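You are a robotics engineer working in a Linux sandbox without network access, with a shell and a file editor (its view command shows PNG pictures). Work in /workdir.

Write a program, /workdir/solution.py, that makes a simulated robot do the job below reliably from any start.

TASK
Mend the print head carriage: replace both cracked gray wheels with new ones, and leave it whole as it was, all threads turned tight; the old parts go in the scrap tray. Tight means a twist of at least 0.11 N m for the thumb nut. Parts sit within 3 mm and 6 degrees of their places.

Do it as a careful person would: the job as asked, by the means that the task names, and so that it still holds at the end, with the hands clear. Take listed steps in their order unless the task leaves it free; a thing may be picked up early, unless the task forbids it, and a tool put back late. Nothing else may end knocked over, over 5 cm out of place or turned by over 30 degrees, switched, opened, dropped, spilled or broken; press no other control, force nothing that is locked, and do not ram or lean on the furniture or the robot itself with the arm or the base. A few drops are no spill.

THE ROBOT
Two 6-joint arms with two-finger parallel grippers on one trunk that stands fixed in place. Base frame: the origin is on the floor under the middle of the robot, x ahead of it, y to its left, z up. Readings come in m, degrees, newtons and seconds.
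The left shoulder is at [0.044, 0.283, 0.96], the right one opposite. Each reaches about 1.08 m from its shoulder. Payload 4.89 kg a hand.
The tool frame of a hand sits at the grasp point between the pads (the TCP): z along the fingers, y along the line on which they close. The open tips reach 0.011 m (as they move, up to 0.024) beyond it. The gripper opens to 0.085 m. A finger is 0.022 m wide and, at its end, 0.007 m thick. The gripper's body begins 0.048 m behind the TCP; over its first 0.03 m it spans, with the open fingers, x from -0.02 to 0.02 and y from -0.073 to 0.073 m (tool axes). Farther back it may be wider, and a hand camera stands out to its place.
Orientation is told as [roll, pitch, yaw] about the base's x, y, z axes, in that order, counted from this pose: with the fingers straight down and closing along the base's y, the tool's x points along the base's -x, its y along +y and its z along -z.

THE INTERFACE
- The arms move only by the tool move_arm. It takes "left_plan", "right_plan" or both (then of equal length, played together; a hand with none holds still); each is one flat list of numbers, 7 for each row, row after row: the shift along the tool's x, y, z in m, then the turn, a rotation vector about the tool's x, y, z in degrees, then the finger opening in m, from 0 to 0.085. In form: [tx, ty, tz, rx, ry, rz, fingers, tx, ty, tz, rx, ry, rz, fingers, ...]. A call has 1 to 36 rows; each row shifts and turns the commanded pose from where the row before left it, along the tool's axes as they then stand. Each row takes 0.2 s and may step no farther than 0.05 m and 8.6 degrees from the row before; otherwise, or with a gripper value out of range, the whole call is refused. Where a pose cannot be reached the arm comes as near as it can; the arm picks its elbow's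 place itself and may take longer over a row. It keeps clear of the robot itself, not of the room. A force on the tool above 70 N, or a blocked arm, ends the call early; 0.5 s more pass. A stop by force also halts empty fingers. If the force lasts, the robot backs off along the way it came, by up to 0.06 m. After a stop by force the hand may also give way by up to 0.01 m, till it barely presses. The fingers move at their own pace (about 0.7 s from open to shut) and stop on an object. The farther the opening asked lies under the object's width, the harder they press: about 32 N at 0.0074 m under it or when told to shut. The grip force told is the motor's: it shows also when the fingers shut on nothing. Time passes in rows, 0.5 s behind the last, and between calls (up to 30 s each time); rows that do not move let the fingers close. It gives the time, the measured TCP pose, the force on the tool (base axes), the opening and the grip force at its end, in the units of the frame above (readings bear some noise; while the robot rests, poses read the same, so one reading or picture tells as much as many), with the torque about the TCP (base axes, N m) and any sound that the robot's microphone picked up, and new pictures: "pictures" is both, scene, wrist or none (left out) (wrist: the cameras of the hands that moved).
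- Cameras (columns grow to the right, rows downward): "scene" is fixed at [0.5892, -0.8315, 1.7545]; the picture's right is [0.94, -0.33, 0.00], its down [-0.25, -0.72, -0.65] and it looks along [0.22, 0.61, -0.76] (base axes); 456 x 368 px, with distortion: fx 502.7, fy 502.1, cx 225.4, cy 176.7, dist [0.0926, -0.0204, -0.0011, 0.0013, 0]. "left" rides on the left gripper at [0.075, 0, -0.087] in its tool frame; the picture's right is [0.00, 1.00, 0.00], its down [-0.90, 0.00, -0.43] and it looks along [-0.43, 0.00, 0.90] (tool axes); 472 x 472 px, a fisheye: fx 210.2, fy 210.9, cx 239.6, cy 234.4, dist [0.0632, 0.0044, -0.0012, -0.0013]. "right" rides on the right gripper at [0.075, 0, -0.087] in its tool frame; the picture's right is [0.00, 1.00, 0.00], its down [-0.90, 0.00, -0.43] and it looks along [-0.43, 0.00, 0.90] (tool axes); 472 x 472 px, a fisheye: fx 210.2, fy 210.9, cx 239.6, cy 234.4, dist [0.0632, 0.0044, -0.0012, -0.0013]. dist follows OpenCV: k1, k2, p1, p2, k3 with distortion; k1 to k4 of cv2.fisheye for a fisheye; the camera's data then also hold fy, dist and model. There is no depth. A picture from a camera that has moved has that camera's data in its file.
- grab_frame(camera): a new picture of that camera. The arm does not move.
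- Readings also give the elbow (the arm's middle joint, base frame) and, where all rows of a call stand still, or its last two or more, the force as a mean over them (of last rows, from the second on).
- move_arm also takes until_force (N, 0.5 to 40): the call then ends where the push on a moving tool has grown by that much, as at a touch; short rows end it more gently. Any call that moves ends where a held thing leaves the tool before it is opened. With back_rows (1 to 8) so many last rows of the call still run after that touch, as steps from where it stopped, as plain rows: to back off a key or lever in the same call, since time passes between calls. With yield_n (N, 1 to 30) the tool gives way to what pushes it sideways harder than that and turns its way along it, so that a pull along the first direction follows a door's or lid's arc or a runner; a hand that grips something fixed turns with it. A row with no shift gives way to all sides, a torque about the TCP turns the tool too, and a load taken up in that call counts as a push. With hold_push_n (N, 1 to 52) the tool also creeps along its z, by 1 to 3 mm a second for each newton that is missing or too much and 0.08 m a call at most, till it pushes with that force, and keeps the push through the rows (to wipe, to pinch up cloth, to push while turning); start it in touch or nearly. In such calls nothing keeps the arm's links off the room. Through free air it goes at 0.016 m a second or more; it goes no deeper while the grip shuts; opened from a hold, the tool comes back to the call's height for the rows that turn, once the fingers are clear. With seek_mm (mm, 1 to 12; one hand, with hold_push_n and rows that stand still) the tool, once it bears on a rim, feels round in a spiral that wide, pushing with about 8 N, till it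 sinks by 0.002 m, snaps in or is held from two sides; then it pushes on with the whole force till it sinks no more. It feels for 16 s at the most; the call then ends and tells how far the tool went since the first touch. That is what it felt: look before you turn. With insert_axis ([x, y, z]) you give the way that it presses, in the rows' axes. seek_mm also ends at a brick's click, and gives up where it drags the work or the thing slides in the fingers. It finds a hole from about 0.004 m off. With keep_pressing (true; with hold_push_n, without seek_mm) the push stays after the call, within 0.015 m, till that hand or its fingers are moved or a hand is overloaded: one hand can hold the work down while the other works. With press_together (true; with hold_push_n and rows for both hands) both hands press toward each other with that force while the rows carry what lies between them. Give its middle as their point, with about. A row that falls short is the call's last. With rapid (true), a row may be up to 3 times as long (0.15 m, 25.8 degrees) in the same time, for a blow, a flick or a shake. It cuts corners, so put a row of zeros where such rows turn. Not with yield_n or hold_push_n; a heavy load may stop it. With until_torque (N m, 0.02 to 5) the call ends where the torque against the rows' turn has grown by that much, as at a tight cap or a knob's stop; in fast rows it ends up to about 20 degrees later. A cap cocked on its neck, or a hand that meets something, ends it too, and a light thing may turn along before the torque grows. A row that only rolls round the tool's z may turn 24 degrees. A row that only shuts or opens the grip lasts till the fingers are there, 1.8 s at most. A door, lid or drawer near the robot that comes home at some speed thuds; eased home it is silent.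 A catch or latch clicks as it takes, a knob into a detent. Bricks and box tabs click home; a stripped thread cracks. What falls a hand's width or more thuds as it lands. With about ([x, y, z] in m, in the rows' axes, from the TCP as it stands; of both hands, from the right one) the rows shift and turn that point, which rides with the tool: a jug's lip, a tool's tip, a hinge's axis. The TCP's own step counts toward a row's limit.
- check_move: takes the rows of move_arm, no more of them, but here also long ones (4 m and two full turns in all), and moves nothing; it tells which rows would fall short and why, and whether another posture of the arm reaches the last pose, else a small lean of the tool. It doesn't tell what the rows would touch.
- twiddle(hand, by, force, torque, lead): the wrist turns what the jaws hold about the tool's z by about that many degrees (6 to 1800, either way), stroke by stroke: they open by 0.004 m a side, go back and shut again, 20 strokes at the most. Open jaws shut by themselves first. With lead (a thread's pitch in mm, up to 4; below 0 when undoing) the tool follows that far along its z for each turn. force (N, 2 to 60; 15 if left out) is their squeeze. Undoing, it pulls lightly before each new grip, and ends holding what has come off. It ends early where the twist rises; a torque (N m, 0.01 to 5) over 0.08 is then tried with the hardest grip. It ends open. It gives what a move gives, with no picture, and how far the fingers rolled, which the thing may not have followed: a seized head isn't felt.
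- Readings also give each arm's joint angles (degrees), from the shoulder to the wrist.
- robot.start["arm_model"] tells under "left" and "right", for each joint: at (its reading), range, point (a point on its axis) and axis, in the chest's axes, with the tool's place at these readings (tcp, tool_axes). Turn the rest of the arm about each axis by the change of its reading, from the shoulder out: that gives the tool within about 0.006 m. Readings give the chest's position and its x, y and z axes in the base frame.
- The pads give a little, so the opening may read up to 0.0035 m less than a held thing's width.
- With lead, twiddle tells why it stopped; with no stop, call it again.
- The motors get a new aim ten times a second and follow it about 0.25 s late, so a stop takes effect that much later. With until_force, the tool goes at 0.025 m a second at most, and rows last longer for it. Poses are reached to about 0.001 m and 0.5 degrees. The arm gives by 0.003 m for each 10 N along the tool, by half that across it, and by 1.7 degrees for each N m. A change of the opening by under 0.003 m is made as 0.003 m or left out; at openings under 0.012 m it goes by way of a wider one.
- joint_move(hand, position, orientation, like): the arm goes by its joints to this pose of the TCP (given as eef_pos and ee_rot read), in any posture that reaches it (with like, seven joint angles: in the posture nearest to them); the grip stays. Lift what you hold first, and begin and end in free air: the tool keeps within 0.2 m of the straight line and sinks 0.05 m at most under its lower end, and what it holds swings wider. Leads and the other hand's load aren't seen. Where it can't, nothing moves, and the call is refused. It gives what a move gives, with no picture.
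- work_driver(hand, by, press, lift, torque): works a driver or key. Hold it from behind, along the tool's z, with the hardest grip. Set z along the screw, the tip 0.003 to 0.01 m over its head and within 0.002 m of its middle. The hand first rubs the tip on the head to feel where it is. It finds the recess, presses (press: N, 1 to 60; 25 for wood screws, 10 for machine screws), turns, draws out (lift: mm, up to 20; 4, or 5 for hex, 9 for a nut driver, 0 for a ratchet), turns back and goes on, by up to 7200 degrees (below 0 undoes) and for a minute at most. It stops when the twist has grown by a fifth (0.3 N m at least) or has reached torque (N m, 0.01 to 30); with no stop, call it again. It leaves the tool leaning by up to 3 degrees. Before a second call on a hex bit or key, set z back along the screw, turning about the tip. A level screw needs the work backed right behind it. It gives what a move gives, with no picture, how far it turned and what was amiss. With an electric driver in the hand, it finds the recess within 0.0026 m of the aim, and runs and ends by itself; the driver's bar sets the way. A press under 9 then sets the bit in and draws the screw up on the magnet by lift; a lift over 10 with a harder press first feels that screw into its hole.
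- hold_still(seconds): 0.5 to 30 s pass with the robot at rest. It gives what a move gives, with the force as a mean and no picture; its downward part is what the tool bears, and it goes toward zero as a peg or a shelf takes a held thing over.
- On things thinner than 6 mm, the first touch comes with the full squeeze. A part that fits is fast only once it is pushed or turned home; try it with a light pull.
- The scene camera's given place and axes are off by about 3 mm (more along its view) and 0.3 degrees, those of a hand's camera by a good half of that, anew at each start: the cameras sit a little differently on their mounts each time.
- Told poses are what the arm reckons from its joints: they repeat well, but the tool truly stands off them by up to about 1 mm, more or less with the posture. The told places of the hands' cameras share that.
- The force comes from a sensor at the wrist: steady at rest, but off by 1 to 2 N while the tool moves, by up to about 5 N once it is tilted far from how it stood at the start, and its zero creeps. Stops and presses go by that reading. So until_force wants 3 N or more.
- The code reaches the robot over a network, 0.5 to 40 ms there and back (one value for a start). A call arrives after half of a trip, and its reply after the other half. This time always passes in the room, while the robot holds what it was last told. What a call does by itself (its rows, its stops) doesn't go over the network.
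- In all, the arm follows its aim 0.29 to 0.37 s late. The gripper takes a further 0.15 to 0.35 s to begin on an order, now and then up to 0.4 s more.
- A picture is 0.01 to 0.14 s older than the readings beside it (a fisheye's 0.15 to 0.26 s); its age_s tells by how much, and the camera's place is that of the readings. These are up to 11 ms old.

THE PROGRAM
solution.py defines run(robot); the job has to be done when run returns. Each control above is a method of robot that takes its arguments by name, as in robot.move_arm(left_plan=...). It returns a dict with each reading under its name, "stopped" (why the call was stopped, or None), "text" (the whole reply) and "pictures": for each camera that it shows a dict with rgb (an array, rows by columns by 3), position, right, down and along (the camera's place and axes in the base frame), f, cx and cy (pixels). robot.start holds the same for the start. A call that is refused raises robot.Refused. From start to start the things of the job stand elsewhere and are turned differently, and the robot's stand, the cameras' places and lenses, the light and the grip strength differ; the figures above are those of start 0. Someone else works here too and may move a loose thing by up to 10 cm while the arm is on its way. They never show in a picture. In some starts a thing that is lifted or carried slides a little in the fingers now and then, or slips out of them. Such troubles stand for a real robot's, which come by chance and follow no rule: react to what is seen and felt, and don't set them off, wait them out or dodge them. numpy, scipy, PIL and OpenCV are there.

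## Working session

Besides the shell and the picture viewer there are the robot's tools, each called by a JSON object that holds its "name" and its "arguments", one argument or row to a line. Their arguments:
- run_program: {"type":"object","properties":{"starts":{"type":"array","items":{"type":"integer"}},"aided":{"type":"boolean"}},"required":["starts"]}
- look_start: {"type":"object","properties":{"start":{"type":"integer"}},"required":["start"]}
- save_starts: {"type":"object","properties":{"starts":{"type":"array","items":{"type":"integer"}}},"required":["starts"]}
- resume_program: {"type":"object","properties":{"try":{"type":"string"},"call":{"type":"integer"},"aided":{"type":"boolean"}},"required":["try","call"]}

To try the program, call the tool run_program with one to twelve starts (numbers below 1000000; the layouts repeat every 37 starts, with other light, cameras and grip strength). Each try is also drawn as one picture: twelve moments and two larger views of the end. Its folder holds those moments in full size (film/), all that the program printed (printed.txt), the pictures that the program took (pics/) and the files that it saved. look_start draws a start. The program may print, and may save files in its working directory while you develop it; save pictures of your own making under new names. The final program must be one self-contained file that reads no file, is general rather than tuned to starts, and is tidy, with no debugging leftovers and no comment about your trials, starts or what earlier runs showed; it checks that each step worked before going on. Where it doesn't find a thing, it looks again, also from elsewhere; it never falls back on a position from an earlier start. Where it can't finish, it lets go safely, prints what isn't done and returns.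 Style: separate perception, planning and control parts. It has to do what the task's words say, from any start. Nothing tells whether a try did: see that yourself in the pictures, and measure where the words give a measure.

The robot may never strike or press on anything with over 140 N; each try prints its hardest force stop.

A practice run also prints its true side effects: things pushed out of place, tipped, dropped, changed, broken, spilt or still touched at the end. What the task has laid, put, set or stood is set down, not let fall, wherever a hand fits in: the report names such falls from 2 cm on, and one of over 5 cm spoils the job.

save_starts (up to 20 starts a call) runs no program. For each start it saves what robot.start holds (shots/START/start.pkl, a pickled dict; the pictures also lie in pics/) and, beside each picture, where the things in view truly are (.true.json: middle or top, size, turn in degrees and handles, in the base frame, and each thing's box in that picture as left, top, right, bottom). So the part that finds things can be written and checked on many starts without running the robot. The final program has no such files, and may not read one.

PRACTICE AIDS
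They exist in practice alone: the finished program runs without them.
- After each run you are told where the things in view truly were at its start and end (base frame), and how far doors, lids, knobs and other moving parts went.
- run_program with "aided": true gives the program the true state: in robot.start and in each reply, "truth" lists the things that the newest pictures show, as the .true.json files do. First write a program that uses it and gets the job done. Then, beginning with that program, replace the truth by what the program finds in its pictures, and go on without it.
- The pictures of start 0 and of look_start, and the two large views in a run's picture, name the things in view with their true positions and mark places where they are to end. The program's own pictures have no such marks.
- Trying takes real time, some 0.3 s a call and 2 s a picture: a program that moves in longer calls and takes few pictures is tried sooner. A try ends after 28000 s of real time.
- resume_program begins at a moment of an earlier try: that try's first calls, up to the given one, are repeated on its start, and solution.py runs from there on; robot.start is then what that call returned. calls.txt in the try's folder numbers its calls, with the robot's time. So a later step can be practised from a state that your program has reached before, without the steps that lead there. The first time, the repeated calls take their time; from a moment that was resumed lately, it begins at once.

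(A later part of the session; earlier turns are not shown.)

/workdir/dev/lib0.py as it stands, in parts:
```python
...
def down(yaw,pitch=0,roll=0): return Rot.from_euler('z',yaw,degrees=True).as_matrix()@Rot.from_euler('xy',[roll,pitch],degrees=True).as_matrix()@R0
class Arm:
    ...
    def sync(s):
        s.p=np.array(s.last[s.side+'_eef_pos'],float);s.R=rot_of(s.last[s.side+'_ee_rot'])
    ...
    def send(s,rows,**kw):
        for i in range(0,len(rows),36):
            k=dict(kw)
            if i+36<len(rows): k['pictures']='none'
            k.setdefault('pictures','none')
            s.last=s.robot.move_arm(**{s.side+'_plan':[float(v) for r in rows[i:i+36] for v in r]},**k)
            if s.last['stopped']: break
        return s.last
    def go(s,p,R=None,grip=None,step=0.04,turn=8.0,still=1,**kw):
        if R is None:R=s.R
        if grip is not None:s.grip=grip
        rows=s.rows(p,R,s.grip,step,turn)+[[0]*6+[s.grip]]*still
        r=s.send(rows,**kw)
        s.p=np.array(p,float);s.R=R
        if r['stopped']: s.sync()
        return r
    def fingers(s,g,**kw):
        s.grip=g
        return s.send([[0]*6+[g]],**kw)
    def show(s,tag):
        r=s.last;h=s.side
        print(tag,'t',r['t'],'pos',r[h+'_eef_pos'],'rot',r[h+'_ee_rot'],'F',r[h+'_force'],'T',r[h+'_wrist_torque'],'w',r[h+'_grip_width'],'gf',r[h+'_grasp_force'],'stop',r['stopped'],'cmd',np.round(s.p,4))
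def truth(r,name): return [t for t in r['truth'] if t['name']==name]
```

{"name": "run_program", "arguments": {
  "starts": [8,7],
  "aided": true
}}

```text
start 8: the program ran to its end; ended at 99 s after 22 calls; force stops 0; side effects: xc nut1 is still touched; picture: runs/006_start8/film.png
truly, at the start (base frame, m): print head carriage middle [0.763, 0.114, 0.769], turned -86.0 degrees; roller wheel middle [0.785, 0.284, 0.745], turned -74.0 degrees; roller wheel middle [0.832, 0.321, 0.745], turned 123.0 degrees; aluminum spacer middle [0.784, 0.087, 0.775], turned -86.0 degrees; roller wheel middle [0.742, 0.112, 0.764], turned -86.0 degrees; front plate middle [0.762, 0.113, 0.79], turned -86.0 degrees; thumb nut middle [0.781, 0.143, 0.79], turned -86.0 degrees; thumb nut middle [0.784, 0.087, 0.79], turned -86.0 degrees; thumb nut middle [0.742, 0.112, 0.79], turned -86.0 degrees; cracked gray wheel middle [0.781, 0.143, 0.764], turned -86.0 degrees; cracked gray wheel middle [0.784, 0.087, 0.764], turned -86.0 degrees; scrap tray inside top [0.922, 0.063, 0.744], turned -1.0 degrees
truly, at the end (base frame, m): print head carriage middle [0.76, 0.111, 0.774], turned -83.0 degrees; roller wheel middle [0.785, 0.284, 0.745], turned -74.0 degrees; roller wheel middle [0.832, 0.321, 0.745], turned 123.0 degrees; aluminum spacer middle [0.783, 0.086, 0.782], turned -83.0 degrees; roller wheel middle [0.74, 0.108, 0.769], turned -83.0 degrees; aluminum spacer middle [0.74, 0.109, 0.78], turned -83.0 degrees; front plate middle [0.76, 0.113, 0.795], turned -83.0 degrees; thumb nut middle [0.777, 0.143, 0.792], turned -83.0 degrees; thumb nut middle [0.784, 0.088, 0.8], turned -29.0 degrees; thumb nut middle [0.74, 0.11, 0.795], turned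 -83.0 degrees; cracked gray wheel middle [0.777, 0.141, 0.766], turned -83.0 degrees; cracked gray wheel middle [0.783, 0.085, 0.771], turned -83.0 degrees; scrap tray inside top [0.922, 0.063, 0.744], turned -1.0 degrees; scrap tray middle [0.922, 0.063, 0.751], turned -1.0 degrees; leaflet middle [1.123, 0.077, 0.873], turned -90.0 degrees
51.0, 0), ('thumb', [0.741, 0.113, 0.79], -86.0, 0)] real 123.7
s3 t 51.0 pos [0.7838, 0.0872, 0.814] rot [-0.2, 0.0, -99.9] F [-0.2, 0.2, -0.3] T [-0.02, -0.05, -0.01] w 0.0316 gf 0.0 stop None cmd [0.784 0.087 0.814]
     [('print', [0.761, 0.114, 0.769], -85.0, 0), ('thumb', [0.779, 0.144, 0.79], -85.0, 0), ('thumb', [0.784, 0.088, 0.792], -29.0, 0), ('thumb', [0.741, 0.112, 0.79], -85.0, 0)] real 154.9
s4 t 61.7 pos [0.7831, 0.0875, 0.8137] rot [-0.3, -0.1, -99.9] F [-0.3, -0.1, -0.7] T [0.03, -0.04, -0.01] w 0.0316 gf 0.1 stop None cmd [0.784 0.087 0.814]
     [('print', [0.761, 0.114, 0.769], -85.0, 0), ('thumb', [0.779, 0.144, 0.79], -85.0, 0), ('thumb', [0.783, 0.088, 0.793], 150.0, 0), ('thumb', [0.741, 0.113, 0.79], -85.0, 0)] real 183.9
s5 t 72.9 pos [0.7838, 0.0872, 0.8147] rot [-0.1, 0.0, -100.1] F [-0.3, -0.1, -0.9] T [0.03, -0.06, -0.01] w 0.0316 gf 0.0 stop None cmd [0.784 0.087 0.815]
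     [('print', [0.761, 0.114, 0.769], -85.0, 0), ('thumb', [0.779, 0.144, 0.79], -85.0, 0), ('thumb', [0.784, 0.088, 0.793], -30.0, 0), ('thumb', [0.741, 0.112, 0.79], -85.0, 0)] real 217.7
s6 t 83.2 pos [0.7839, 0.0873, 0.8149] rot [-0.1, -0.1, -100.2] F [-0.4, 0.0, -1.0] T [0.01, -0.05, -0.01] w 0.0316 gf 0.1 stop None cmd [0.784 0.087 0.815]
     [('print', [0.761, 0.114, 0.769], -84.0, 0), ('thumb', [0.778, 0.144, 0.79], -84.0, 0), ('thumb', [0.784, 0.088, 0.793], 149.0, 0), ('thumb', [0.741, 0.112, 0.79], -84.0, 0)] real 253.1
s7 t 94.3 pos [0.7839, 0.087, 0.8148] rot [-0.1, 0.0, -100.1] F [-0.3, 0.4, -0.8] T [-0.05, -0.04, -0.01] w 0.0316 gf 0.1 stop None cmd [0.784 0.087 0.815]
     [('print', [0.761, 0.114, 0.769], -84.0, 0), ('thumb', [0.778, 0.144, 0.79], -84.0, 0), ('thumb', [0.784, 0.088, 0.794], -31.0, 0), ('thumb', [0.741, 0.112, 0.79], -84.0, 0)] real 290.1
lift t 97.5 pos [0.7834, 0.0874, 0.8182] rot [-0.1, -0.1, -100.0] F [-0.5, 0.4, -3.1] T [-0.07, -0.1, -0.02] w 0.0255 gf 21.4 stop None cmd [0.784 0.087 0.819]
     [('print', [0.76, 0.113, 0.771], -84.0, 2), ('thumb', [0.777, 0.144, 0.791], -84.0, 2), ('thumb', [0.783, 0.088, 0.796], -30.0, 2), ('thumb', [0.74, 0.112, 0.792], -84.0, 2)] real 302.3
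lift t 98.6 pos [0.7836, 0.0873, 0.8229] rot [0.0, -0.1, -100.0] F [-0.2, 0.4, -3.3] T [-0.07, -0.09, -0.02] w 0.0255 gf 22.8 stop None cmd [0.784 0.087 0.823]
     [('print', [0.76, 0.111, 0.774], -83.0, 5), ('thumb', [0.777, 0.143, 0.792], -83.0, 5), ('thumb', [0.784, 0.088, 0.8], -29.0, 5), ('thumb', [0.74, 0.11, 0.795], -83.0, 5)] real 309.6

start 7: the program ran to its end; ended at 97 s after 22 calls; force stops 0; side effects: xc nut1 is still touched; picture: runs/006_start7/film.png
truly, at the start (base frame, m): print head carriage middle [0.684, 0.253, 0.769], turned -87.0 degrees; roller wheel middle [0.77, 0.351, 0.745], turned -134.0 degrees; roller wheel middle [0.8, 0.451, 0.745], turned -150.0 degrees; roller wheel middle [0.664, 0.252, 0.764], turned -87.0 degrees; front plate middle [0.684, 0.253, 0.79], turned -87.0 degrees; thumb nut middle [0.703, 0.282, 0.79], turned -87.0 degrees; thumb nut middle [0.706, 0.226, 0.79], turned -87.0 degrees; thumb nut middle [0.664, 0.252, 0.79], turned -87.0 degrees; cracked gray wheel middle [0.703, 0.282, 0.764], turned -87.0 degrees; cracked gray wheel middle [0.706, 0.226, 0.764], turned -87.0 degrees; scrap tray inside top [0.79, -0.04, 0.744], turned -90.0 degrees; scrap tray middle [0.79, -0.04, 0.751], turned -90.0 degrees
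truly, at the end (base frame, m): print head carriage middle [0.682, 0.25, 0.773], turned -84.0 degrees; roller wheel middle [0.77, 0.351, 0.745], turned -134.0 degrees; roller wheel middle [0.8, 0.451, 0.745], turned -150.0 degrees; roller wheel middle [0.662, 0.247, 0.768], turned -84.0 degrees; front plate middle [0.683, 0.251, 0.794], turned -84.0 degrees; thumb nut middle [0.699, 0.282, 0.792], turned -84.0 degrees; thumb nut middle [0.705, 0.226, 0.799], turned -28.0 degrees; thumb nut middle [0.662, 0.249, 0.794], turned -84.0 degrees; cracked gray wheel middle [0.7, 0.28, 0.766], turned -84.0 degrees; cracked gray wheel middle [0.705, 0.224, 0.77], turned -84.0 degrees; scrap tray inside top [0.79, -0.04, 0.744], turned -90.0 degrees; scrap tray middle [0.79, -0.04, 0.751], turned -90.0 degrees; leaflet middle [1.134, 0.123, 0.873], turned -91.0 degrees
 [0.705, 0.227, 0.792], 151.0, 0), ('thumb', [0.663, 0.252, 0.79], -87.0, 0)] real 127.6
s3 t 50.7 pos [0.7062, 0.2265, 0.8137] rot [-0.2, 0.2, -100.9] F [0.2, -0.2, 0.0] T [0.04, 0.04, -0.01] w 0.0316 gf 0.1 stop None cmd [0.706 0.226 0.814]
     [('print', [0.683, 0.253, 0.769], -86.0, 0), ('thumb', [0.701, 0.283, 0.79], -86.0, 0), ('thumb', [0.705, 0.227, 0.792], -29.0, 0), ('thumb', [0.663, 0.252, 0.79], -86.0, 0)] real 162.9
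s4 t 61.2 pos [0.7059, 0.2265, 0.8137] rot [0.0, 0.1, -101.2] F [0.1, -0.7, 0.2] T [0.1, 0.03, 0.0] w 0.0316 gf 0.1 stop None cmd [0.706 0.226 0.814]
     [('print', [0.683, 0.253, 0.769], -85.0, 0), ('thumb', [0.701, 0.282, 0.79], -85.0, 0), ('thumb', [0.706, 0.226, 0.793], 151.0, 0), ('thumb', [0.663, 0.251, 0.79], -85.0, 0)] real 196.1
s5 t 71.4 pos [0.7057, 0.2266, 0.8146] rot [-0.2, 0.0, -101.1] F [0.4, -0.3, -0.4] T [0.04, 0.07, 0.0] w 0.0316 gf 0.1 stop None cmd [0.706 0.226 0.815]
     [('print', [0.683, 0.253, 0.769], -85.0, 0), ('thumb', [0.7, 0.282, 0.79], -85.0, 0), ('thumb', [0.705, 0.226, 0.793], -29.0, 0), ('thumb', [0.662, 0.251, 0.79], -85.0, 0)] real 229.3
s6 t 81.9 pos [0.7052, 0.2268, 0.8147] rot [-0.3, 0.0, -101.0] F [0.1, -0.3, -0.1] T [0.05, 0.03, 0.01] w 0.0316 gf 0.0 stop None cmd [0.706 0.226 0.815]
     [('print', [0.682, 0.253, 0.769], -85.0, 0), ('thumb', [0.7, 0.282, 0.79], -85.0, 0), ('thumb', [0.705, 0.227, 0.793], 151.0, 0), ('thumb', [0.662, 0.251, 0.79], -85.0, 0)] real 266.8
s7 t 92.4 pos [0.7058, 0.2265, 0.8146] rot [-0.1, 0.1, -101.1] F [-0.1, -0.6, 0.0] T [0.08, -0.01, 0.0] w 0.0316 gf 0.0 stop None cmd [0.706 0.226 0.815]
     [('print', [0.683, 0.252, 0.769], -85.0, 0), ('thumb', [0.7, 0.282, 0.79], -85.0, 0), ('thumb', [0.705, 0.226, 0.794], -29.0, 0), ('thumb', [0.662, 0.251, 0.79], -85.0, 0)] real 305.8
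lift t 95.7 pos [0.7058, 0.2266, 0.8177] rot [-0.1, 0.0, -100.9] F [0.2, -0.6, -2.4] T [0.07, 0.02, -0.01] w 0.0252 gf 19.4 stop None cmd [0.706 0.226 0.819]
     [('print', [0.683, 0.252, 0.771], -84.0, 2), ('thumb', [0.7, 0.282, 0.791], -84.0, 2), ('thumb', [0.705, 0.226, 0.796], -29.0, 2), ('thumb', [0.662, 0.25, 0.792], -84.0, 2)] real 320.6
lift t 96.7 pos [0.7058, 0.2265, 0.8211] rot [0.0, 0.0, -100.9] F [0.3, -0.3, -2.8] T [0.01, 0.01, -0.02] w 0.0252 gf 19.3 stop None cmd [0.706 0.226 0.823]
     [('print', [0.682, 0.25, 0.773], -84.0, 4), ('thumb', [0.699, 0.282, 0.792], -84.0, 4), ('thumb', [0.705, 0.226, 0.799], -28.0, 4), ('thumb', [0.662, 0.249, 0.794], -84.0, 4)] real 328.5
```

```bash
cd /workdir; for d in $(ls -d runs/* | tail -2); do echo $d; head -c 1500 $d/printed.txt | cut -c1-400; done
```

```text
runs/006_start7
1798742797.6990185
a t 3.6 pos [0.7058, 0.2268, 0.8592] rot [0.0, 0.0, -101.1] F [-0.1, -0.4, -0.1] T [0.06, -0.01, 0.01] w 0.0328 gf 0.1 stop None cmd [0.706 0.226 0.86 ]
b t 5.3 pos [0.706, 0.227, 0.8118] rot [0.0, 0.0, -101.0] F [0.0, -0.3, 0.2] T [0.04, 0.0, 0.02] w 0.0328 gf 0.1 stop None cmd [0.706 0.226 0.812]
     [('print', [0.684, 0.253, 0.769], -87.0, 0), ('thumb', [0.703, 0.282, 0.79], -87.0, 0), ('thumb', [0.706, 0.226, 0.79], -87.0, 0), ('thumb', [0.664, 0.252, 0.79], -87.0, 0)] real 3.3
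first t 8.7 pos [0.706, 0.2263, 0.811] rot [-0.1, 0.0, -101.0] F [0.0, -0.4, -0.1] T [0.05, 0.01, -0.01] w 0.0324 gf 0.0 stop None cmd [0.706 0.226 0.812]
     [('print', [0.684, 0.252, 0.769], -87.0, 0), ('thumb', [0.702, 0.282, 0.79], -87.0, 0), ('thumb', [0.706, 0.226, 0.791], -28.0, 0), ('thumb', [0.664, 0.251, 0.79], -87.0, 0)] real 15.3
s0 t 18.7 pos [0.7055, 0.2263, 0.8113] rot [-0.2, 0.0, -101.0] F [0.1, -0.1, 0.1] T [0.02, 0.02, 0.0] w 0.0316 gf 0.0 stop None cmd [0.706 0.226 0.812]
     [('print', [0.683, 0.253, 0.769], -87.0, 0), ('thumb', [0.702, 0.282, 0.79], -87.0, 0), ('thumb', [0.705, 0.226, 0.791], 151.0, 0), ('thumb', [0.663, 0.252, 0.79], -87.0, 0)] real 50.9
s1 t 29.0 pos [0.7058, 0.2267, 0.8126] rot [-0.1, 0.0, -101.1] F [0.4, 0.1, -0.2] T [-0.03, 0.08, -0.01] w 0.0316 gf 0.1 stop None cmd [0.706 0.226 0.813]
     [('print', [0.684, 0.253, 0.769], -86.0, 0), ('thumb', [0.702, 0.282, 0.79], -86.0, 0), ('thumb', [0.706, 0.226, 0.791], -29.0, 0), ('thumb', [0.6
runs/006_start8
1798742797.6333625
a t 3.7 pos [0.7837, 0.0869, 0.8595] rot [0.0, 0.0, -99.9] F [-0.2, 0.3, -0.4] T [-0.03, -0.02, 0.01] w 0.0333 gf 0.0 stop None cmd [0.784 0.087 0.86 ]
b t 5.4 pos [0.7837, 0.0871, 0.8117] rot [0.0, 0.0, -99.8] F [-0.1, 0.0, 0.0] T [0.02, -0.01, 0.0] w 0.0333 gf 0.0 stop None cmd [0.784 0.087 0.812]
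     [('print', [0.763, 0.114, 0.769], -86.0, 0), ('thumb', [0.781, 0.143, 0.79], -86.0, 0), ('thumb', [0.784, 0.087, 0.79], -86.0, 0), ('thumb', [0.742, 0.112, 0.79], -86.0, 0)] real 3.5
first t 8.8 pos [0.7836, 0.0867, 0.8117] rot [0.0, -0.1, -100.2] F [-0.1, 0.2, -0.1] T [-0.01, -0.01, 0.0] w 0.0325 gf 0.1 stop None cmd [0.784 0.087 0.812]
     [('print', [0.762, 0.113, 0.769], -86.0, 0), ('thumb', [0.78, 0.143, 0.79], -86.0, 0), ('thumb', [0.784, 0.087, 0.791], -27.0, 0), ('thumb', [0.742, 0.112, 0.79], -86.0, 0)] real 17.3
s0 t 18.7 pos [0.7835, 0.0868, 0.812] rot [0.0, -0.1, -100.1] F [-0.1, 0.1, -0.6] T [0.0, -0.01, 0.0] w 0.0325 gf 0.0 stop None cmd [0.784 0.087 0.812]
     [('print', [0.762, 0.114, 0.769], -86.0, 0), ('thumb', [0.78, 0.143, 0.79], -86.0, 0), ('thumb', [0.783, 0.087, 0.791], 153.0, 0), ('thumb', [0.741, 0.113, 0.79], -86.0, 0)] real 57.1
s1 t 29.5 pos [0.7839, 0.0869, 0.8127] rot [-0.1, 0.0, -100.1] F [-0.4, 0.3, -0.5] T [-0.04, -0.05, 0.0] w 0.0325 gf 0.1 stop None cmd [0.784 0.087 0.813]
     [('print', [0.762, 0.114, 0.769], -86.0, 0), ('thumb', [0.78, 0.144, 0.79], -86.0, 0), ('thumb', [0.784, 0.088, 0.791], -28.0, 0), ('thumb', [0.7
```

```bash
cd /workdir; cat > dev/e5.py <<'E'
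import time
def tr(r,n):
    m=min(truth(r,'thumb nut'),key=lambda t:np.linalg.norm((t['centre']-n)[:2]));c=truth(r,'print head carriage')[0]
    print('     nut',m['centre'],m['yaw'],m['tilt'],m['foot_top_z'],'car',c['centre'],c['yaw'],'real %.1f'%(time.time()-T0))
    return m
def run(robot):
    global T0; T0=time.time(); print(T0)
    L=Arm(robot,'left')
    car=truth(robot.start,'print head carriage')[0]
    c=np.array(car['centre']);a=car['yaw']
    ex=np.array([math.cos(math.radians(a)),math.sin(math.radians(a)),0]);ey=np.array([-ex[1],ex[0],0])
    n=c+0.028*ex+0.0205*ey
    n=min((np.array(t['centre']) for t in truth(robot.start,'thumb nut')),key=lambda p:np.linalg.norm(p-n))
    yaw=(a+106-90+90)%180-90
    z=0.812
    L.go([n[0],n[1],0.86],down(yaw-30),grip=0.033,still=2);L.show('a')
    L.go([n[0],n[1],z],still=2,step=0.02,pictures='wrist');L.show('b');tr(L.last,n)
    def stroke(push,g):
        return [[0]*6+[g],[0,0,push,0,0,0,g]]+[[0,0,0,0,0,-20,g]]*3+[[0,0,-push,0,0,0,g],[0]*6+[0.032]]+[[0,0,0,0,0,20,0.032]]*3
    r=L.send(stroke(0.009,0.0),pictures='wrist');L.show('first');tr(r,n)
    L.go([n[0],n[1],0.83]);L.fingers(0.009)
    j=L.last['left_joint angles'][6]
    d=-j-168
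    k=int(abs(d)/24)+1
    L.send([[0,0,0,0,0,-d/k,0.009]]*k);L.sync();L.show('wound');print(L.last['left_joint angles'])
    L.go([n[0],n[1],0.815],step=0.002,until_force=3,still=0);L.show('touch');print(L.last['text'][-300:])
    L.send([[0]*6+[0.009]]*3);L.show('still')
    L.send([[0,0,-0.005,0,0,0,0.009]]+[[0]*6+[0.009]]*3);L.show('up5');L.sync()
    top=0.7962
    for i in range(20):
        dz=L.last['left_eef_pos'][2]-(top+0.0245-0.002)
        rows=[[0,0,dz,0,0,0,0.009]]+[[0,0,0,0,0,-24,0.009]]*14
        r=L.send(rows);L.show('spun%d'%i)
        rows=[[0,0,-0.005,0,0,0,0.009],[0]*6+[0.009]]+[[0,0,0,0,0,24,0.009]]*14
        r=L.send(rows,pictures='wrist');m=tr(r,n)
        if r['stopped'] or np.linalg.norm((m['centre']-n)[:2])>0.004: break
        if i>3 and m['foot_top_z'][1]<top-0.0015: break
        top+=0.0008*336/360
E
cat dev/lib0.py dev/e5.py > solution.py
```

```text
(no output)
```

{"name": "run_program", "arguments": {
  "starts": [7],
  "aided": true
}}

```text
start 7: the program ran to its end; ended at 92 s after 29 calls; force stops 0; side effects: none; picture: runs/007_start7/film.png
truly, at the start (base frame, m): print head carriage middle [0.684, 0.253, 0.769], turned -87.0 degrees; roller wheel middle [0.77, 0.351, 0.745], turned -134.0 degrees; roller wheel middle [0.8, 0.451, 0.745], turned -150.0 degrees; roller wheel middle [0.664, 0.252, 0.764], turned -87.0 degrees; front plate middle [0.684, 0.253, 0.79], turned -87.0 degrees; thumb nut middle [0.703, 0.282, 0.79], turned -87.0 degrees; thumb nut middle [0.706, 0.226, 0.79], turned -87.0 degrees; thumb nut middle [0.664, 0.252, 0.79], turned -87.0 degrees; cracked gray wheel middle [0.703, 0.282, 0.764], turned -87.0 degrees; cracked gray wheel middle [0.706, 0.226, 0.764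], turned -87.0 degrees; scrap tray inside top [0.79, -0.04, 0.744], turned -90.0 degrees; scrap tray middle [0.79, -0.04, 0.751], turned -90.0 degrees
truly, at the end (base frame, m): print head carriage middle [0.684, 0.253, 0.769], turned -86.0 degrees; roller wheel middle [0.77, 0.351, 0.745], turned -134.0 degrees; roller wheel middle [0.8, 0.451, 0.745], turned -150.0 degrees; roller wheel middle [0.663, 0.251, 0.764], turned -86.0 degrees; front plate middle [0.684, 0.252, 0.79], turned -86.0 degrees; thumb nut middle [0.702, 0.282, 0.79], turned -86.0 degrees; thumb nut middle [0.706, 0.226, 0.795], turned 79.0 degrees; thumb nut middle [0.663, 0.251, 0.79], turned -86.0 degrees; cracked gray wheel middle [0.702, 0.282, 0.764], turned -86.0 degrees; cracked gray wheel middle [0.706, 0.226, 0.764], turned -86.0 degrees; scrap tray inside top [0.79, -0.04, 0.744], turned -90.0 degrees; scrap tray middle [0.79, -0.04, 0.751], turned -90.0 degrees; leaflet middle [1.134, 0.123, 0.873], turned -91.0 degrees
[-0.2, 0.1, 162.7] F [0.7, 1.3, 6.5] T [0.02, 0.02, -0.03] w 0.0088 gf 0.0 stop None cmd [0.7057 0.2265 0.8262]
     nut [0.706, 0.226, 0.791] -59.0 0 [0.785, 0.797] car [0.684, 0.253, 0.769] -86.0 real 59.1
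spun1 t 28.1 pos [0.7061, 0.2262, 0.8226] rot [-0.1, 0.1, 162.7] F [-1.5, 0.2, 6.7] T [0.03, 0.04, -0.02] w 0.0084 gf 0.1 stop None cmd [0.7057 0.2265 0.8262]
     nut [0.706, 0.226, 0.792] -88.0 0 [0.786, 0.798] car [0.684, 0.253, 0.769] -86.0 real 88.3
spun2 t 35.6 pos [0.7062, 0.2263, 0.8233] rot [-0.1, 0.1, 162.5] F [-1.5, 0.0, 6.7] T [0.07, 0.09, -0.04] w 0.0084 gf 0.1 stop None cmd [0.7057 0.2265 0.8262]
     nut [0.706, 0.226, 0.793] -118.0 0 [0.787, 0.799] car [0.684, 0.253, 0.769] -86.0 real 113.8
spun3 t 43.0 pos [0.7066, 0.2261, 0.8241] rot [0.1, 0.0, 162.7] F [-1.8, -0.2, 7.2] T [0.12, 0.0, -0.04] w 0.0088 gf 0.0 stop None cmd [0.7057 0.2265 0.8262]
     nut [0.706, 0.226, 0.794] -151.0 0 [0.788, 0.8] car [0.684, 0.253, 0.769] -86.0 real 141.2
spun4 t 50.5 pos [0.7066, 0.2261, 0.8248] rot [0.0, 0.2, 162.5] F [0.6, 1.0, 6.5] T [0.1, 0.01, -0.02] w 0.0088 gf 0.2 stop None cmd [0.7057 0.2265 0.8262]
     nut [0.706, 0.226, 0.794] 173.0 0 [0.788, 0.8] car [0.684, 0.253, 0.769] -86.0 real 166.3
spun5 t 57.9 pos [0.7063, 0.2259, 0.8255] rot [-0.1, 0.1, 162.8] F [1.8, -0.7, 5.7] T [0.03, 0.01, -0.01] w 0.0088 gf 0.0 stop None cmd [0.7057 0.2265 0.8262]
     nut [0.705, 0.226, 0.795] 134.0 0 [0.789, 0.801] car [0.684, 0.253, 0.769] -86.0 real 193.2
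spun6 t 65.4 pos [0.706, 0.2262, 0.8258] rot [-0.1, 0.1, 162.8] F [-0.2, 1.1, 6.2] T [-0.01, 0.04, -0.02] w 0.0088 gf 0.0 stop None cmd [0.7057 0.2265 0.8262]
     nut [0.706, 0.226, 0.795] 110.0 0 [0.789, 0.801] car [0.684, 0.253, 0.769] -86.0 real 217.4
spun7 t 72.8 pos [0.7059, 0.2259, 0.8258] rot [-0.1, 0.1, 162.6] F [0.0, 0.5, 4.3] T [0.1, 0.02, -0.01] w 0.0088 gf 0.3 stop None cmd [0.7057 0.2265 0.8262]
     nut [0.706, 0.226, 0.795] 85.0 0 [0.789, 0.801] car [0.684, 0.253, 0.769] -86.0 real 244.2
spun8 t 80.5 pos [0.7064, 0.2261, 0.8257] rot [0.0, 0.0, 163.0] F [-1.0, -0.3, 3.3] T [0.06, -0.04, -0.02] w 0.0088 gf 0.1 stop None cmd [0.7057 0.2265 0.8262]
     nut [0.706, 0.226, 0.795] 61.0 0 [0.789, 0.801] car [0.684, 0.253, 0.769] -86.0 real 269.3
spun9 t 88.1 pos [0.7059, 0.2263, 0.8259] rot [0.1, 0.0, 162.5] F [0.3, 0.1, 0.1] T [-0.02, 0.06, -0.01] w 0.0088 gf 0.1 stop None cmd [0.7057 0.2265 0.8262]
     nut [0.706, 0.226, 0.795] 79.0 0 [0.789, 0.801] car [0.684, 0.253, 0.769] -86.0 real 275.2
```

```bash
cd /workdir; for d in $(ls -d runs/* | tail -1); do echo $d; cat $d/printed.txt | cut -c1-200; done
```

```text
runs/007_start7
1798743356.2308176
a t 3.6 pos [0.7058, 0.2268, 0.8592] rot [0.0, 0.0, -101.1] F [-0.1, -0.4, -0.1] T [0.06, -0.01, 0.01] w 0.0328 gf 0.1 stop None cmd [0.706 0.226 0.86 ]
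b t 5.3 pos [0.706, 0.227, 0.8118] rot [0.0, 0.0, -101.0] F [0.0, -0.3, 0.2] T [0.04, 0.0, 0.02] w 0.0328 gf 0.1 stop None cmd [0.706 0.226 0.812]
     nut [0.706, 0.226, 0.79] -87.0 0 [0.784, 0.796] car [0.684, 0.253, 0.769] -87.0 real 4.0
first t 8.7 pos [0.706, 0.2263, 0.811] rot [-0.1, 0.0, -101.0] F [0.0, -0.4, -0.1] T [0.05, 0.01, -0.01] w 0.0324 gf 0.0 stop None cmd [0.706 0.226 0.812]
     nut [0.706, 0.226, 0.791] -28.0 0 [0.785, 0.797] car [0.684, 0.252, 0.769] -87.0 real 14.8
wound t 12.4 pos [0.7059, 0.2264, 0.8291] rot [-0.2, 0.0, -173.3] F [-0.2, -0.7, -0.4] T [0.1, -0.01, 0.0] w 0.0088 gf 0.1 stop None cmd [0.7059 0.2264 0.8291]
[5.3, 35.5, 0.0, 91.2, 126.7, 90.2, -168.0]
touch t 14.3 pos [0.7057, 0.2265, 0.8211] rot [-0.2, 0.0, -173.1] F [0.1, -0.2, 0.8] T [0.01, 0.01, 0.01] w 0.0088 gf 0.0 stop stopped in row 7 (left hand): the force on the tool changed by as much as
 about the tool's z of: [0.0, -340.0]
chest position: [-0.0, -0.0002, 0.96]
chest axes: [[1.0, 0.0, 0.0], [0.0, 1.0, 0.0], [0.0, 0.0, 1.0]]
stopped in row 7 (left hand): the force on the tool changed by as much as was asked; the commanded pose now lies on the row's line, as far along as the tool got
still t 15.5 pos [0.7057, 0.2265, 0.8211] rot [-0.2, 0.0, -173.1] F [0.1, -0.5, 0.4] T [0.06, 0.03, 0.01] w 0.0088 gf 0.1 stop None cmd [0.7057 0.2265 0.8211]
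up5 t 16.9 pos [0.7057, 0.2265, 0.8262] rot [-0.2, 0.0, -173.1] F [-0.3, -0.1, -0.4] T [0.02, -0.03, -0.01] w 0.0088 gf 0.1 stop None cmd [0.7057 0.2265 0.8211]
spun0 t 20.5 pos [0.7062, 0.2262, 0.8216] rot [-0.2, 0.1, 162.7] F [0.7, 1.3, 6.5] T [0.02, 0.02, -0.03] w 0.0088 gf 0.0 stop None cmd [0.7057 0.2265 0.8262]
     nut [0.706, 0.226, 0.791] -59.0 0 [0.785, 0.797] car [0.684, 0.253, 0.769] -86.0 real 59.1
spun1 t 28.1 pos [0.7061, 0.2262, 0.8226] rot [-0.1, 0.1, 162.7] F [-1.5, 0.2, 6.7] T [0.03, 0.04, -0.02] w 0.0084 gf 0.1 stop None cmd [0.7057 0.2265 0.8262]
     nut [0.706, 0.226, 0.792] -88.0 0 [0.786, 0.798] car [0.684, 0.253, 0.769] -86.0 real 88.3
spun2 t 35.6 pos [0.7062, 0.2263, 0.8233] rot [-0.1, 0.1, 162.5] F [-1.5, 0.0, 6.7] T [0.07, 0.09, -0.04] w 0.0084 gf 0.1 stop None cmd [0.7057 0.2265 0.8262]
     nut [0.706, 0.226, 0.793] -118.0 0 [0.787, 0.799] car [0.684, 0.253, 0.769] -86.0 real 113.8
spun3 t 43.0 pos [0.7066, 0.2261, 0.8241] rot [0.1, 0.0, 162.7] F [-1.8, -0.2, 7.2] T [0.12, 0.0, -0.04] w 0.0088 gf 0.0 stop None cmd [0.7057 0.2265 0.8262]
     nut [0.706, 0.226, 0.794] -151.0 0 [0.788, 0.8] car [0.684, 0.253, 0.769] -86.0 real 141.2
spun4 t 50.5 pos [0.7066, 0.2261, 0.8248] rot [0.0, 0.2, 162.5] F [0.6, 1.0, 6.5] T [0.1, 0.01, -0.02] w 0.0088 gf 0.2 stop None cmd [0.7057 0.2265 0.8262]
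     nut [0.706, 0.226, 0.794] 173.0 0 [0.788, 0.8] car [0.684, 0.253, 0.769] -86.0 real 166.3
spun5 t 57.9 pos [0.7063, 0.2259, 0.8255] rot [-0.1, 0.1, 162.8] F [1.8, -0.7, 5.7] T [0.03, 0.01, -0.01] w 0.0088 gf 0.0 stop None cmd [0.7057 0.2265 0.8262]
     nut [0.705, 0.226, 0.795] 134.0 0 [0.789, 0.801] car [0.684, 0.253, 0.769] -86.0 real 193.2
spun6 t 65.4 pos [0.706, 0.2262, 0.8258] rot [-0.1, 0.1, 162.8] F [-0.2, 1.1, 6.2] T [-0.01, 0.04, -0.02] w 0.0088 gf 0.0 stop None cmd [0.7057 0.2265 0.8262]
     nut [0.706, 0.226, 0.795] 110.0 0 [0.789, 0.801] car [0.684, 0.253, 0.769] -86.0 real 217.4
spun7 t 72.8 pos [0.7059, 0.2259, 0.8258] rot [-0.1, 0.1, 162.6] F [0.0, 0.5, 4.3] T [0.1, 0.02, -0.01] w 0.0088 gf 0.3 stop None cmd [0.7057 0.2265 0.8262]
     nut [0.706, 0.226, 0.795] 85.0 0 [0.789, 0.801] car [0.684, 0.253, 0.769] -86.0 real 244.2
spun8 t 80.5 pos [0.7064, 0.2261, 0.8257] rot [0.0, 0.0, 163.0] F [-1.0, -0.3, 3.3] T [0.06, -0.04, -0.02] w 0.0088 gf 0.1 stop None cmd [0.7057 0.2265 0.8262]
     nut [0.706, 0.226, 0.795] 61.0 0 [0.789, 0.801] car [0.684, 0.253, 0.769] -86.0 real 269.3
spun9 t 88.1 pos [0.7059, 0.2263, 0.8259] rot [0.1, 0.0, 162.5] F [0.3, 0.1, 0.1] T [-0.02, 0.06, -0.01] w 0.0088 gf 0.1 stop None cmd [0.7057 0.2265 0.8262]
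     nut [0.706, 0.226, 0.795] 79.0 0 [0.789, 0.801] car [0.684, 0.253, 0.769] -86.0 real 275.2
```

```bash
cd /workdir; python3 - <<'E'
import json,pickle,numpy as np
for i in range(37):
    T={}
    for c in ('scene','left','right'):
        for x in json.load(open(f'/workdir/shots/{i}/pics/000_{c}.true.json'))['things']:
            T[(x['name'],tuple(x.get('centre',x.get('top'))))]=x
    def d(p): return '%s L%.3f R%.3f'%(list(p[:2]),np.hypot(p[0]-.06,p[1]-.42),np.hypot(p[0]-.06,p[1]+.42))
    print(i,'car',[d(k[1]) for k in T if k[0]=='print head carriage'][0],'| tray',[d(k[1]) for k in T if k[0]=='scrap tray inside'],'| wh',[d(k[1]) for k in T if k[0]=='roller wheel' and k[1][2]<.75])
E
cat > dev/fit.py <<'E'
import numpy as np, cv2, math
from scipy.spatial.transform import Rotation as Rot
from scipy.optimize import least_squares
R0=np.diag([-1.,1.,-1.])
def rot_of(rpy): return Rot.from_euler('xyz',rpy,degrees=True).as_matrix()@R0
class View:
    def __init__(s,pic,mount=None):
        s.pic=pic; s.img=pic['rgb'].astype(np.float32)
        s.p0=np.array(pic['position'],float)
        u,_,vt=np.linalg.svd(np.array([pic['right'],pic['down'],pic['along']],float)); s.A0=u@vt
        s.set(np.zeros(6) if mount is None else mount)
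    def set(s,m):
        s.p=s.p0+s.A0.T@m[:3]; s.A=Rot.from_rotvec(m[3:]).as_matrix().T@s.A0
    def project(s,P):
        q=(np.asarray(P,float)-s.p)@s.A.T; pic=s.pic; d=pic['dist']
        if pic['model']=='fisheye':
            r=np.hypot(q[...,0],q[...,1])+1e-12; th=np.arctan2(r,q[...,2]); t2=th*th
            k=th*(1+t2*(d[0]+t2*(d[1]+t2*(d[2]+t2*d[3]))))/r
            x,y=q[...,0]*k,q[...,1]*k
        else:
            a,b=q[...,0]/q[...,2],q[...,1]/q[...,2]; r2=a*a+b*b
            k=1+r2*(d[0]+r2*(d[1]+r2*d[4]))
            x=a*k+2*d[2]*a*b+d[3]*(r2+2*a*a); y=b*k+d[2]*(r2+2*b*b)+2*d[3]*a*b
        return np.stack([pic['f']*x+pic['cx'],pic['fy']*y+pic['cy']],-1)
    def sample(s,uv):
        uv=uv.astype(np.float32)
        return cv2.remap(s.img,uv[...,0],uv[...,1],cv2.INTER_CUBIC)
def lathe(profile,n=48):
    a=np.arange(n)*2*np.pi/n
    return np.array([[r*math.cos(t),r*math.sin(t),z] for r,z in profile for t in a])
def slab(w,h,rad,profile):
    pts=[]
    for inset,z in profile:
        for k,(sx,sy) in enumerate([(1,1),(-1,1),(-1,-1),(1,-1)]):
            for t in np.linspace(0,np.pi/2,7)+k*np.pi/2:
                pts.append([sx*(w/2-rad)+(rad-inset)*math.cos(t),sy*(h/2-rad)+(rad-inset)*math.sin(t),z])
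    return np.array(pts)
def outline(view,P,step=1.5):
    """indices/weights of silhouette samples of the convex solid P, and image normals"""
    d=P.mean(0)-view.p; d/=np.linalg.norm(d)
    e1=np.cross(d,view.A[1]); e1/=np.linalg.norm(e1); e2=np.cross(d,e1)
    q=P-view.p; f=np.stack([q@e1,q@e2],-1)/(q@d)[:,None]*view.pic['f']
    h=cv2.convexHull(f.astype(np.float32),returnPoints=False)[:,0]
    i,j=h,np.roll(h,-1)
    ln=np.linalg.norm(f[j]-f[i],axis=1); cum=np.r_[0,np.cumsum(ln)]
    t=np.linspace(0,cum[-1],max(24,int(cum[-1]/step)),endpoint=False)
    k=np.searchsorted(cum,t,side='right')-1; w=((t-cum[k])/ln[k])[:,None]
    i,j=i[k],j[k]
    X=P[i]*(1-w)+P[j]*w
    uv=view.project(X); tg=view.project(X+1e-3*(P[j]-P[i]))-uv
    n=np.stack([tg[:,1],-tg[:,0]],-1); n/=np.linalg.norm(n,axis=1,keepdims=True)
    n*=np.sign(np.sum(n*(uv-uv.mean(0))))
    return i,j,w,uv,n
def edges(view,uv,n,member,reach):
    s=np.arange(-reach-2.5,reach+2.51,0.25)
    prof=view.sample(uv[:,None]+s[None,:,None]*n[:,None])
    m=member(prof)
    k=8
    score=(m[:,:-2*k]*(1-m[:,2*k:]))*np.clip(m[:,k-3:-k-3]-m[:,k+3:len(s)-k+3],0,1)
    c=np.argmax(score*(1-0.3*np.abs(s[k:-k])/(reach+1)),1); r=np.arange(len(uv))
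    q=score[r,c]; c=c+k
    din=prof[r,c-k]-prof[r,c+k]
    al=np.einsum('ijk,ik->ij',prof-prof[r,c+k][:,None],din)/(np.sum(din**2,1)[:,None]+1e-6)
    g=np.clip(al[:,:-1]-al[:,1:],0,None)**2; sm=(s[:-1]+s[1:])/2
    g=g*(np.abs(sm[None]-s[c][:,None])<=2)
    off=(g*sm).sum(1)/(g.sum(1)+1e-9)
    return uv+off[:,None]*n,q>0.25
def sig(x): return 1/(1+np.exp(-np.clip(x,-30,30)))
def blue(c): return sig(((c[...,2]-c[...,0])/(c.sum(-1)+20)-0.06)/0.03)
def orange(c): return sig(((c[...,0]-c[...,1])/(c.sum(-1)+20)-0.17)/0.02)
def place(P,x,y,z,a):
    c,s=math.cos(a),math.sin(a)
    return P@np.array([[c,s,0],[-s,c,0],[0,0,1]])+[x,y,z]
E
cat > dev/t1.py <<'E'
import pickle,sys
sys.path.insert(0,'dev')
from fit import *
P=pickle.load(open('runs/003_start8/pics.pkl','rb'))
views=[View(p[3]) for p in P[:6]]
def solids(g):
    sx,sy,sy2,r,h,w,l,zb,ox,oy=g
    nut=lathe([(r,0.044),(r,h)])
    out=[(nut+[x,y,0],orange) for x,y in ((sx,sy),(-sx,sy),(0,sy2))]
    out.append((slab(w,l,0.008,[(0,0),(0,zb-0.001),(0.001,zb)])+[ox,oy,0],blue))
    return out
g0=np.array([0.028,0.0205,-0.0205,0.0125,0.056,0.1,0.086,0.01,0,0])
x=np.r_[0.763,0.114,0.74,np.radians(-86),np.zeros(6),g0]
for it,reach in enumerate((6,4,3,2,2)):
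    obs=[]
    for vi,v in enumerate(views):
        v.set(x[4:10])
        for si,(S,mem) in enumerate(solids(x[10:])):
            i,j,w,uv,n=outline(v,place(S,*x[:4]))
            e,ok=edges(v,uv,n,mem,reach)
            obs.append((vi,si,i[ok],j[ok],w[ok],e[ok],n[ok]))
    x0=x.copy()
    def res(x,split=False):
        S=[place(s,*x[:4]) for s,_ in solids(x[10:])]
        for v in views:v.set(x[4:10])
        r=[np.sum((views[vi].project(S[si][i]*(1-w)+S[si][j]*w)-e)*n,1) for vi,si,i,j,w,e,n in obs]
        if split:return r
        return np.concatenate(r+[x[4:7]/0.002*0.5,x[7:10]/0.003*0.5,(x[10:]-g0)/0.001,[(x[11]+x[12])/1e-5,x[18]/1e-5]])
    x=least_squares(res,x,loss='soft_l1',f_scale=0.4,x_scale=1e-3).x
    print(np.round(x[:3]*1000,2),np.degrees(x[3]).round(2),np.round(x[4:7]*1000,2),np.degrees(x[7:10]).round(2),np.round(x[10:]*1000,2))
for o,r in zip(obs,res(x,True)):
    n=o[-1]; sh=np.linalg.lstsq(np.c_[n,np.ones(len(n))],np.clip(r,-1,1),rcond=None)[0] if len(r)>5 else 0
    print(o[:2],len(r),np.round(np.median(np.abs(r)),2),np.round(sh,2))
ims=[]
for vi,v in enumerate(views):
    c=v.project([0.763,0.114,0.77]).astype(int); im=cv2.resize(v.pic['rgb'][c[1]-85:c[1]+85,c[0]-85:c[0]+85],None,fx=4,fy=4,interpolation=cv2.INTER_CUBIC)
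    for o,r in zip(obs,res(x,True)):
        if o[0]==vi:
            for e,rr in zip(o[5],r):
                p=((e-c+85+0.5)*4).astype(int); cv2.circle(im,(int(p[0]),int(p[1])),1,(0,255,0) if abs(rr)<0.7 else (255,0,255),-1)
    ims.append(im)
cv2.imwrite('dev/m.png',np.vstack([np.hstack(ims[:3]),np.hstack(ims[3:])])[...,::-1])
E
time python3 dev/t1.py
```

```text
0 car [0.835, -0.085] L0.925 R0.844 | tray ['[0.84, -0.24] L1.022 R0.800'] | wh ['[0.754, 0.113] L0.759 R0.875', '[0.866, 0.218] L0.831 R1.028']
1 car [0.775, 0.24] L0.737 R0.973 | tray ['[0.79, -0.04] L0.863 R0.823'] | wh ['[0.64, 0.278] L0.597 R0.908', '[0.824, 0.379] L0.765 R1.105']
2 car [0.745, 0.284] L0.698 R0.982 | tray ['[0.769, 0.095] L0.780 R0.876'] | wh ['[0.882, 0.077] L0.891 R0.961', '[0.904, 0.236] L0.864 R1.069']
3 car [0.66, 0.13] L0.666 R0.814 | tray ['[0.79, -0.14] L0.920 R0.782'] | wh ['[0.81, 0.269] L0.765 R1.018', '[0.633, 0.395] L0.574 R0.996']
4 car [0.899, 0.201] L0.867 R1.044 | tray ['[0.755, 0.168] L0.739 R0.910'] | wh ['[0.762, 0.275] L0.717 R0.988', '[0.82, 0.294] L0.770 R1.043']
5 car [0.787, 0.125] L0.785 R0.909 | tray ['[0.84, -0.04] L0.906 R0.868'] | wh ['[0.885, 0.511] L0.830 R1.244', '[0.753, 0.412] L0.693 R1.083']
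6 car [0.825, 0.055] L0.848 R0.900 | tray ['[0.94, -0.14] L1.043 R0.923'] | wh ['[0.918, 0.336] L0.862 R1.144', '[0.89, 0.214] L0.855 R1.044']
7 car [0.684, 0.253] L0.646 R0.918 | tray ['[0.79, -0.04] L0.863 R0.823'] | wh ['[0.77, 0.351] L0.713 R1.048', '[0.8, 0.451] L0.741 R1.143']
8 car [0.763, 0.114] L0.767 R0.883 | tray ['[0.922, 0.063] L0.933 R0.988'] | wh ['[0.785, 0.284] L0.738 R1.011', '[0.832, 0.321] L0.778 R1.070']
9 car [0.786, 0.245] L0.747 R0.985 | tray ['[0.79, -0.09] L0.891 R0.801'] | wh ['[0.695, 0.081] L0.720 R0.809', '[0.773, 0.378] L0.714 R1.070']
10 car [0.823, 0.07] L0.839 R0.907 | tray ['[0.89, -0.19] L1.030 R0.861'] | wh ['[0.976, 0.252] L0.931 R1.136', '[0.872, 0.211] L0.838 R1.028']
11 car [0.711, -0.089] L0.826 R0.730 | tray ['[0.79, -0.24] L0.984 R0.752'] | wh ['[0.766, 0.161] L0.752 R0.914', '[0.869, 0.051] L0.889 R0.936']
12 car [0.78, 0.466] L0.721 R1.142 | tray ['[0.833, 0.106] L0.834 R0.935'] | wh ['[0.664, 0.189] L0.647 R0.858', '[0.643, -0.007] L0.723 R0.714']
13 car [0.676, 0.203] L0.653 R0.876 | tray ['[0.79, -0.09] L0.891 R0.801'] | wh ['[0.748, 0.052] L0.780 R0.834', '[0.783, 0.459] L0.724 R1.138']
14 car [0.727, 0.005] L0.786 R0.791 | tray ['[0.867, 0.054] L0.886 R0.936'] | wh ['[0.768, 0.32] L0.715 R1.024', '[0.883, 0.253] L0.840 R1.063']
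15 car [0.762, -0.041] L0.840 R0.798 | tray ['[0.84, -0.19] L0.990 R0.813'] | wh ['[0.861, 0.184] L0.835 R1.003', '[0.94, 0.163] L0.917 R1.056']
16 car [0.773, 0.07] L0.794 R0.865 | tray ['[0.89, -0.09] L0.974 R0.893'] | wh ['[0.924, 0.175] L0.898 R1.049', '[0.729, 0.276] L0.684 R0.965']
17 car [0.902, 0.357] L0.844 R1.146 | tray ['[0.783, 0.177] L0.763 R0.938'] | wh ['[0.803, 0.364] L0.745 R1.080', '[0.835, 0.478] L0.777 R1.186']
18 car [0.861, 0.169] L0.839 R0.994 | tray ['[0.89, -0.09] L0.974 R0.893'] | wh ['[0.761, 0.346] L0.705 R1.038', '[0.968, 0.211] L0.932 R1.106']
19 car [0.887, 0.465] L0.828 R1.211 | tray [] | wh ['[0.965, 0.328] L0.910 R1.174', '[0.805, 0.122] L0.802 R0.921']
20 car [0.832, 0.183] L0.808 R0.980 | tray ['[0.841, 0.008] L0.883 R0.891'] | wh ['[1.005, -0.041] L1.051 R1.018', '[0.912, 0.344] L0.855 R1.144']
21 car [0.791, 0.255] L0.749 R0.995 | tray ['[0.708, 0.048] L0.747 R0.799'] | wh ['[0.661, 0.169] L0.651 R0.841', '[0.824, 0.032] L0.857 R0.888']
22 car [0.857, 0.223] L0.821 R1.024 | tray ['[0.89, -0.04] L0.949 R0.913'] | wh ['[0.967, 0.416] L0.907 R1.234', '[0.911, 0.451] L0.852 R1.218']
23 car [0.855, 0.17] L0.833 R0.990 | tray ['[0.94, -0.14] L1.043 R0.923'] | wh ['[0.964, 0.39] L0.904 R1.214', '[0.977, 0.162] L0.953 R1.086']
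24 car [0.843, 0.082] L0.853 R0.930 | tray ['[0.84, -0.09] L0.932 R0.847'] | wh ['[0.807, 0.326] L0.753 R1.056', '[0.835, 0.46] L0.776 R1.173']
25 car [0.726, 0.059] L0.758 R0.820 | tray ['[0.903, -0.044] L0.962 R0.923'] | wh ['[0.938, 0.175] L0.912 R1.061', '[0.907, 0.099] L0.906 R0.993']
26 car [0.79, 0.371] L0.732 R1.076 | tray [] | wh ['[0.78, 0.217] L0.748 R0.961', '[0.912, 0.105] L0.908 R1.001']
27 car [0.847, 0.032] L0.877 R0.908 | tray ['[0.94, -0.09] L1.017 R0.940'] | wh ['[0.808, 0.305] L0.757 R1.042', '[0.905, 0.257] L0.861 R1.083']
28 car [0.808, 0.002] L0.857 R0.859 | tray [] | wh ['[0.779, 0.269] L0.735 R0.996', '[0.902, 0.382] L0.843 R1.163']
29 car [0.827, 0.142] L0.816 R0.951 | tray ['[0.84, -0.04] L0.906 R0.868'] | wh ['[0.796, 0.236] L0.759 R0.986', '[0.92, 0.244] L0.878 R1.087']
30 car [0.682, 0.226] L0.652 R0.897 | tray ['[0.835, 0.088] L0.843 R0.927'] | wh ['[0.796, 0.307] L0.745 R1.035', '[0.683, 0.475] L0.625 R1.090']
31 car [0.676, 0.077] L0.705 R0.791 | tray ['[0.79, -0.14] L0.920 R0.782'] | wh ['[0.796, 0.207] L0.766 R0.967', '[0.653, 0.259] L0.614 R0.901']
32 car [0.744, 0.314] L0.692 R1.003 | tray ['[0.783, 0.04] L0.817 R0.857'] | wh ['[0.644, 0.047] L0.693 R0.748', '[0.78, 0.21] L0.750 R0.957']
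33 car [0.761, 0.071] L0.783 R0.856 | tray ['[0.84, -0.09] L0.932 R0.847'] | wh ['[0.904, 0.304] L0.852 R1.112', '[0.876, 0.422] L0.816 R1.173']
34 car [0.769, 0.232] L0.734 R0.963 | tray ['[0.89, -0.14] L1.001 R0.876'] | wh ['[0.859, 0.042] L0.884 R0.923', '[0.915, 0.189] L0.886 R1.050']
35 car [0.908, 0.129] L0.897 R1.010 | tray ['[0.813, -0.006] L0.865 R0.859'] | wh ['[0.895, 0.288] L0.845 R1.095', '[0.942, 0.372] L0.883 R1.185']
36 car [0.728, -0.013] L0.796 R0.782 | tray ['[0.84, -0.24] L1.022 R0.800'] | wh ['[0.79, 0.106] L0.795 R0.900', '[0.921, 0.314] L0.868 R1.131']
[762.69 114.35 738.11] -86.27 [-0.18 -4.98  5.25] [-0.45  0.06  0.07] [ 28.07  20.3  -20.3   12.29  53.52  98.98  84.91   8.36   0.     0.23]
[762.7  114.36 738.12] -86.3 [-0.21 -4.91  5.32] [-0.42  0.07  0.08] [ 28.03  20.29 -20.29  12.4   53.34  98.93  84.87   8.49   0.     0.2 ]
[762.69 114.36 738.12] -86.31 [-0.19 -4.9   5.31] [-0.41  0.06  0.09] [ 28.04  20.29 -20.29  12.4   53.35  98.93  84.89   8.46   0.     0.21]
[762.69 114.36 738.11] -86.3 [-0.2  -4.9   5.33] [-0.41  0.07  0.08] [ 28.03  20.29 -20.29  12.4   53.33  98.95  84.91   8.42   0.     0.21]
[762.69 114.36 738.12] -86.3 [-0.19 -4.9   5.32] [-0.41  0.06  0.09] [ 28.03  20.29 -20.29  12.4   53.34  98.95  84.91   8.43   0.     0.21]
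(0, 0) 48 0.22 [ 0.24 -0.31  0.23]
(0, 1) 48 0.26 [-0.08 -0.4   0.17]
(0, 2) 51 0.26 [ 0.02 -0.19 -0.12]
(0, 3) 124 0.13 [ 0.1  -0.05 -0.01]
(1, 0) 70 0.44 [ 0.03 -0.31  0.12]
(1, 1) 71 0.42 [-0.14 -0.22 -0.  ]
(1, 2) 84 0.51 [-0.1  -0.15 -0.3 ]
(1, 3) 190 0.29 [-0.    0.3   0.09]
(2, 0) 88 0.48 [0.17 0.18 0.2 ]
(2, 1) 88 0.51 [-0.04  0.13  0.16]
(2, 2) 89 0.62 [0.01 0.13 0.12]
(2, 3) 197 0.14 [ 0.   -0.16  0.03]
(3, 0) 85 0.45 [-0.04 -0.32 -0.1 ]
(3, 1) 69 0.29 [-0.01 -0.03 -0.11]
(3, 2) 78 0.42 [-0.05 -0.25 -0.07]
(3, 3) 185 0.3 [-0.03  0.15 -0.06]
(4, 0) 69 0.33 [ 0.11 -0.08 -0.01]
(4, 1) 86 0.5 [ 0.11 -0.08 -0.17]
(4, 2) 73 0.4 [0.12 0.08 0.06]
(4, 3) 184 0.25 [-0.02  0.03 -0.03]
(5, 0) 35 0.43 [-0.37  0.43 -0.05]
(5, 1) 45 0.55 [0.22 0.13 0.4 ]
(5, 2) 51 1.46 [0.06 0.24 0.29]
(5, 3) 166 0.18 [-0.13 -0.12  0.02]
real	0m1.524s
user	0m2.178s
sys	0m0.155s
```

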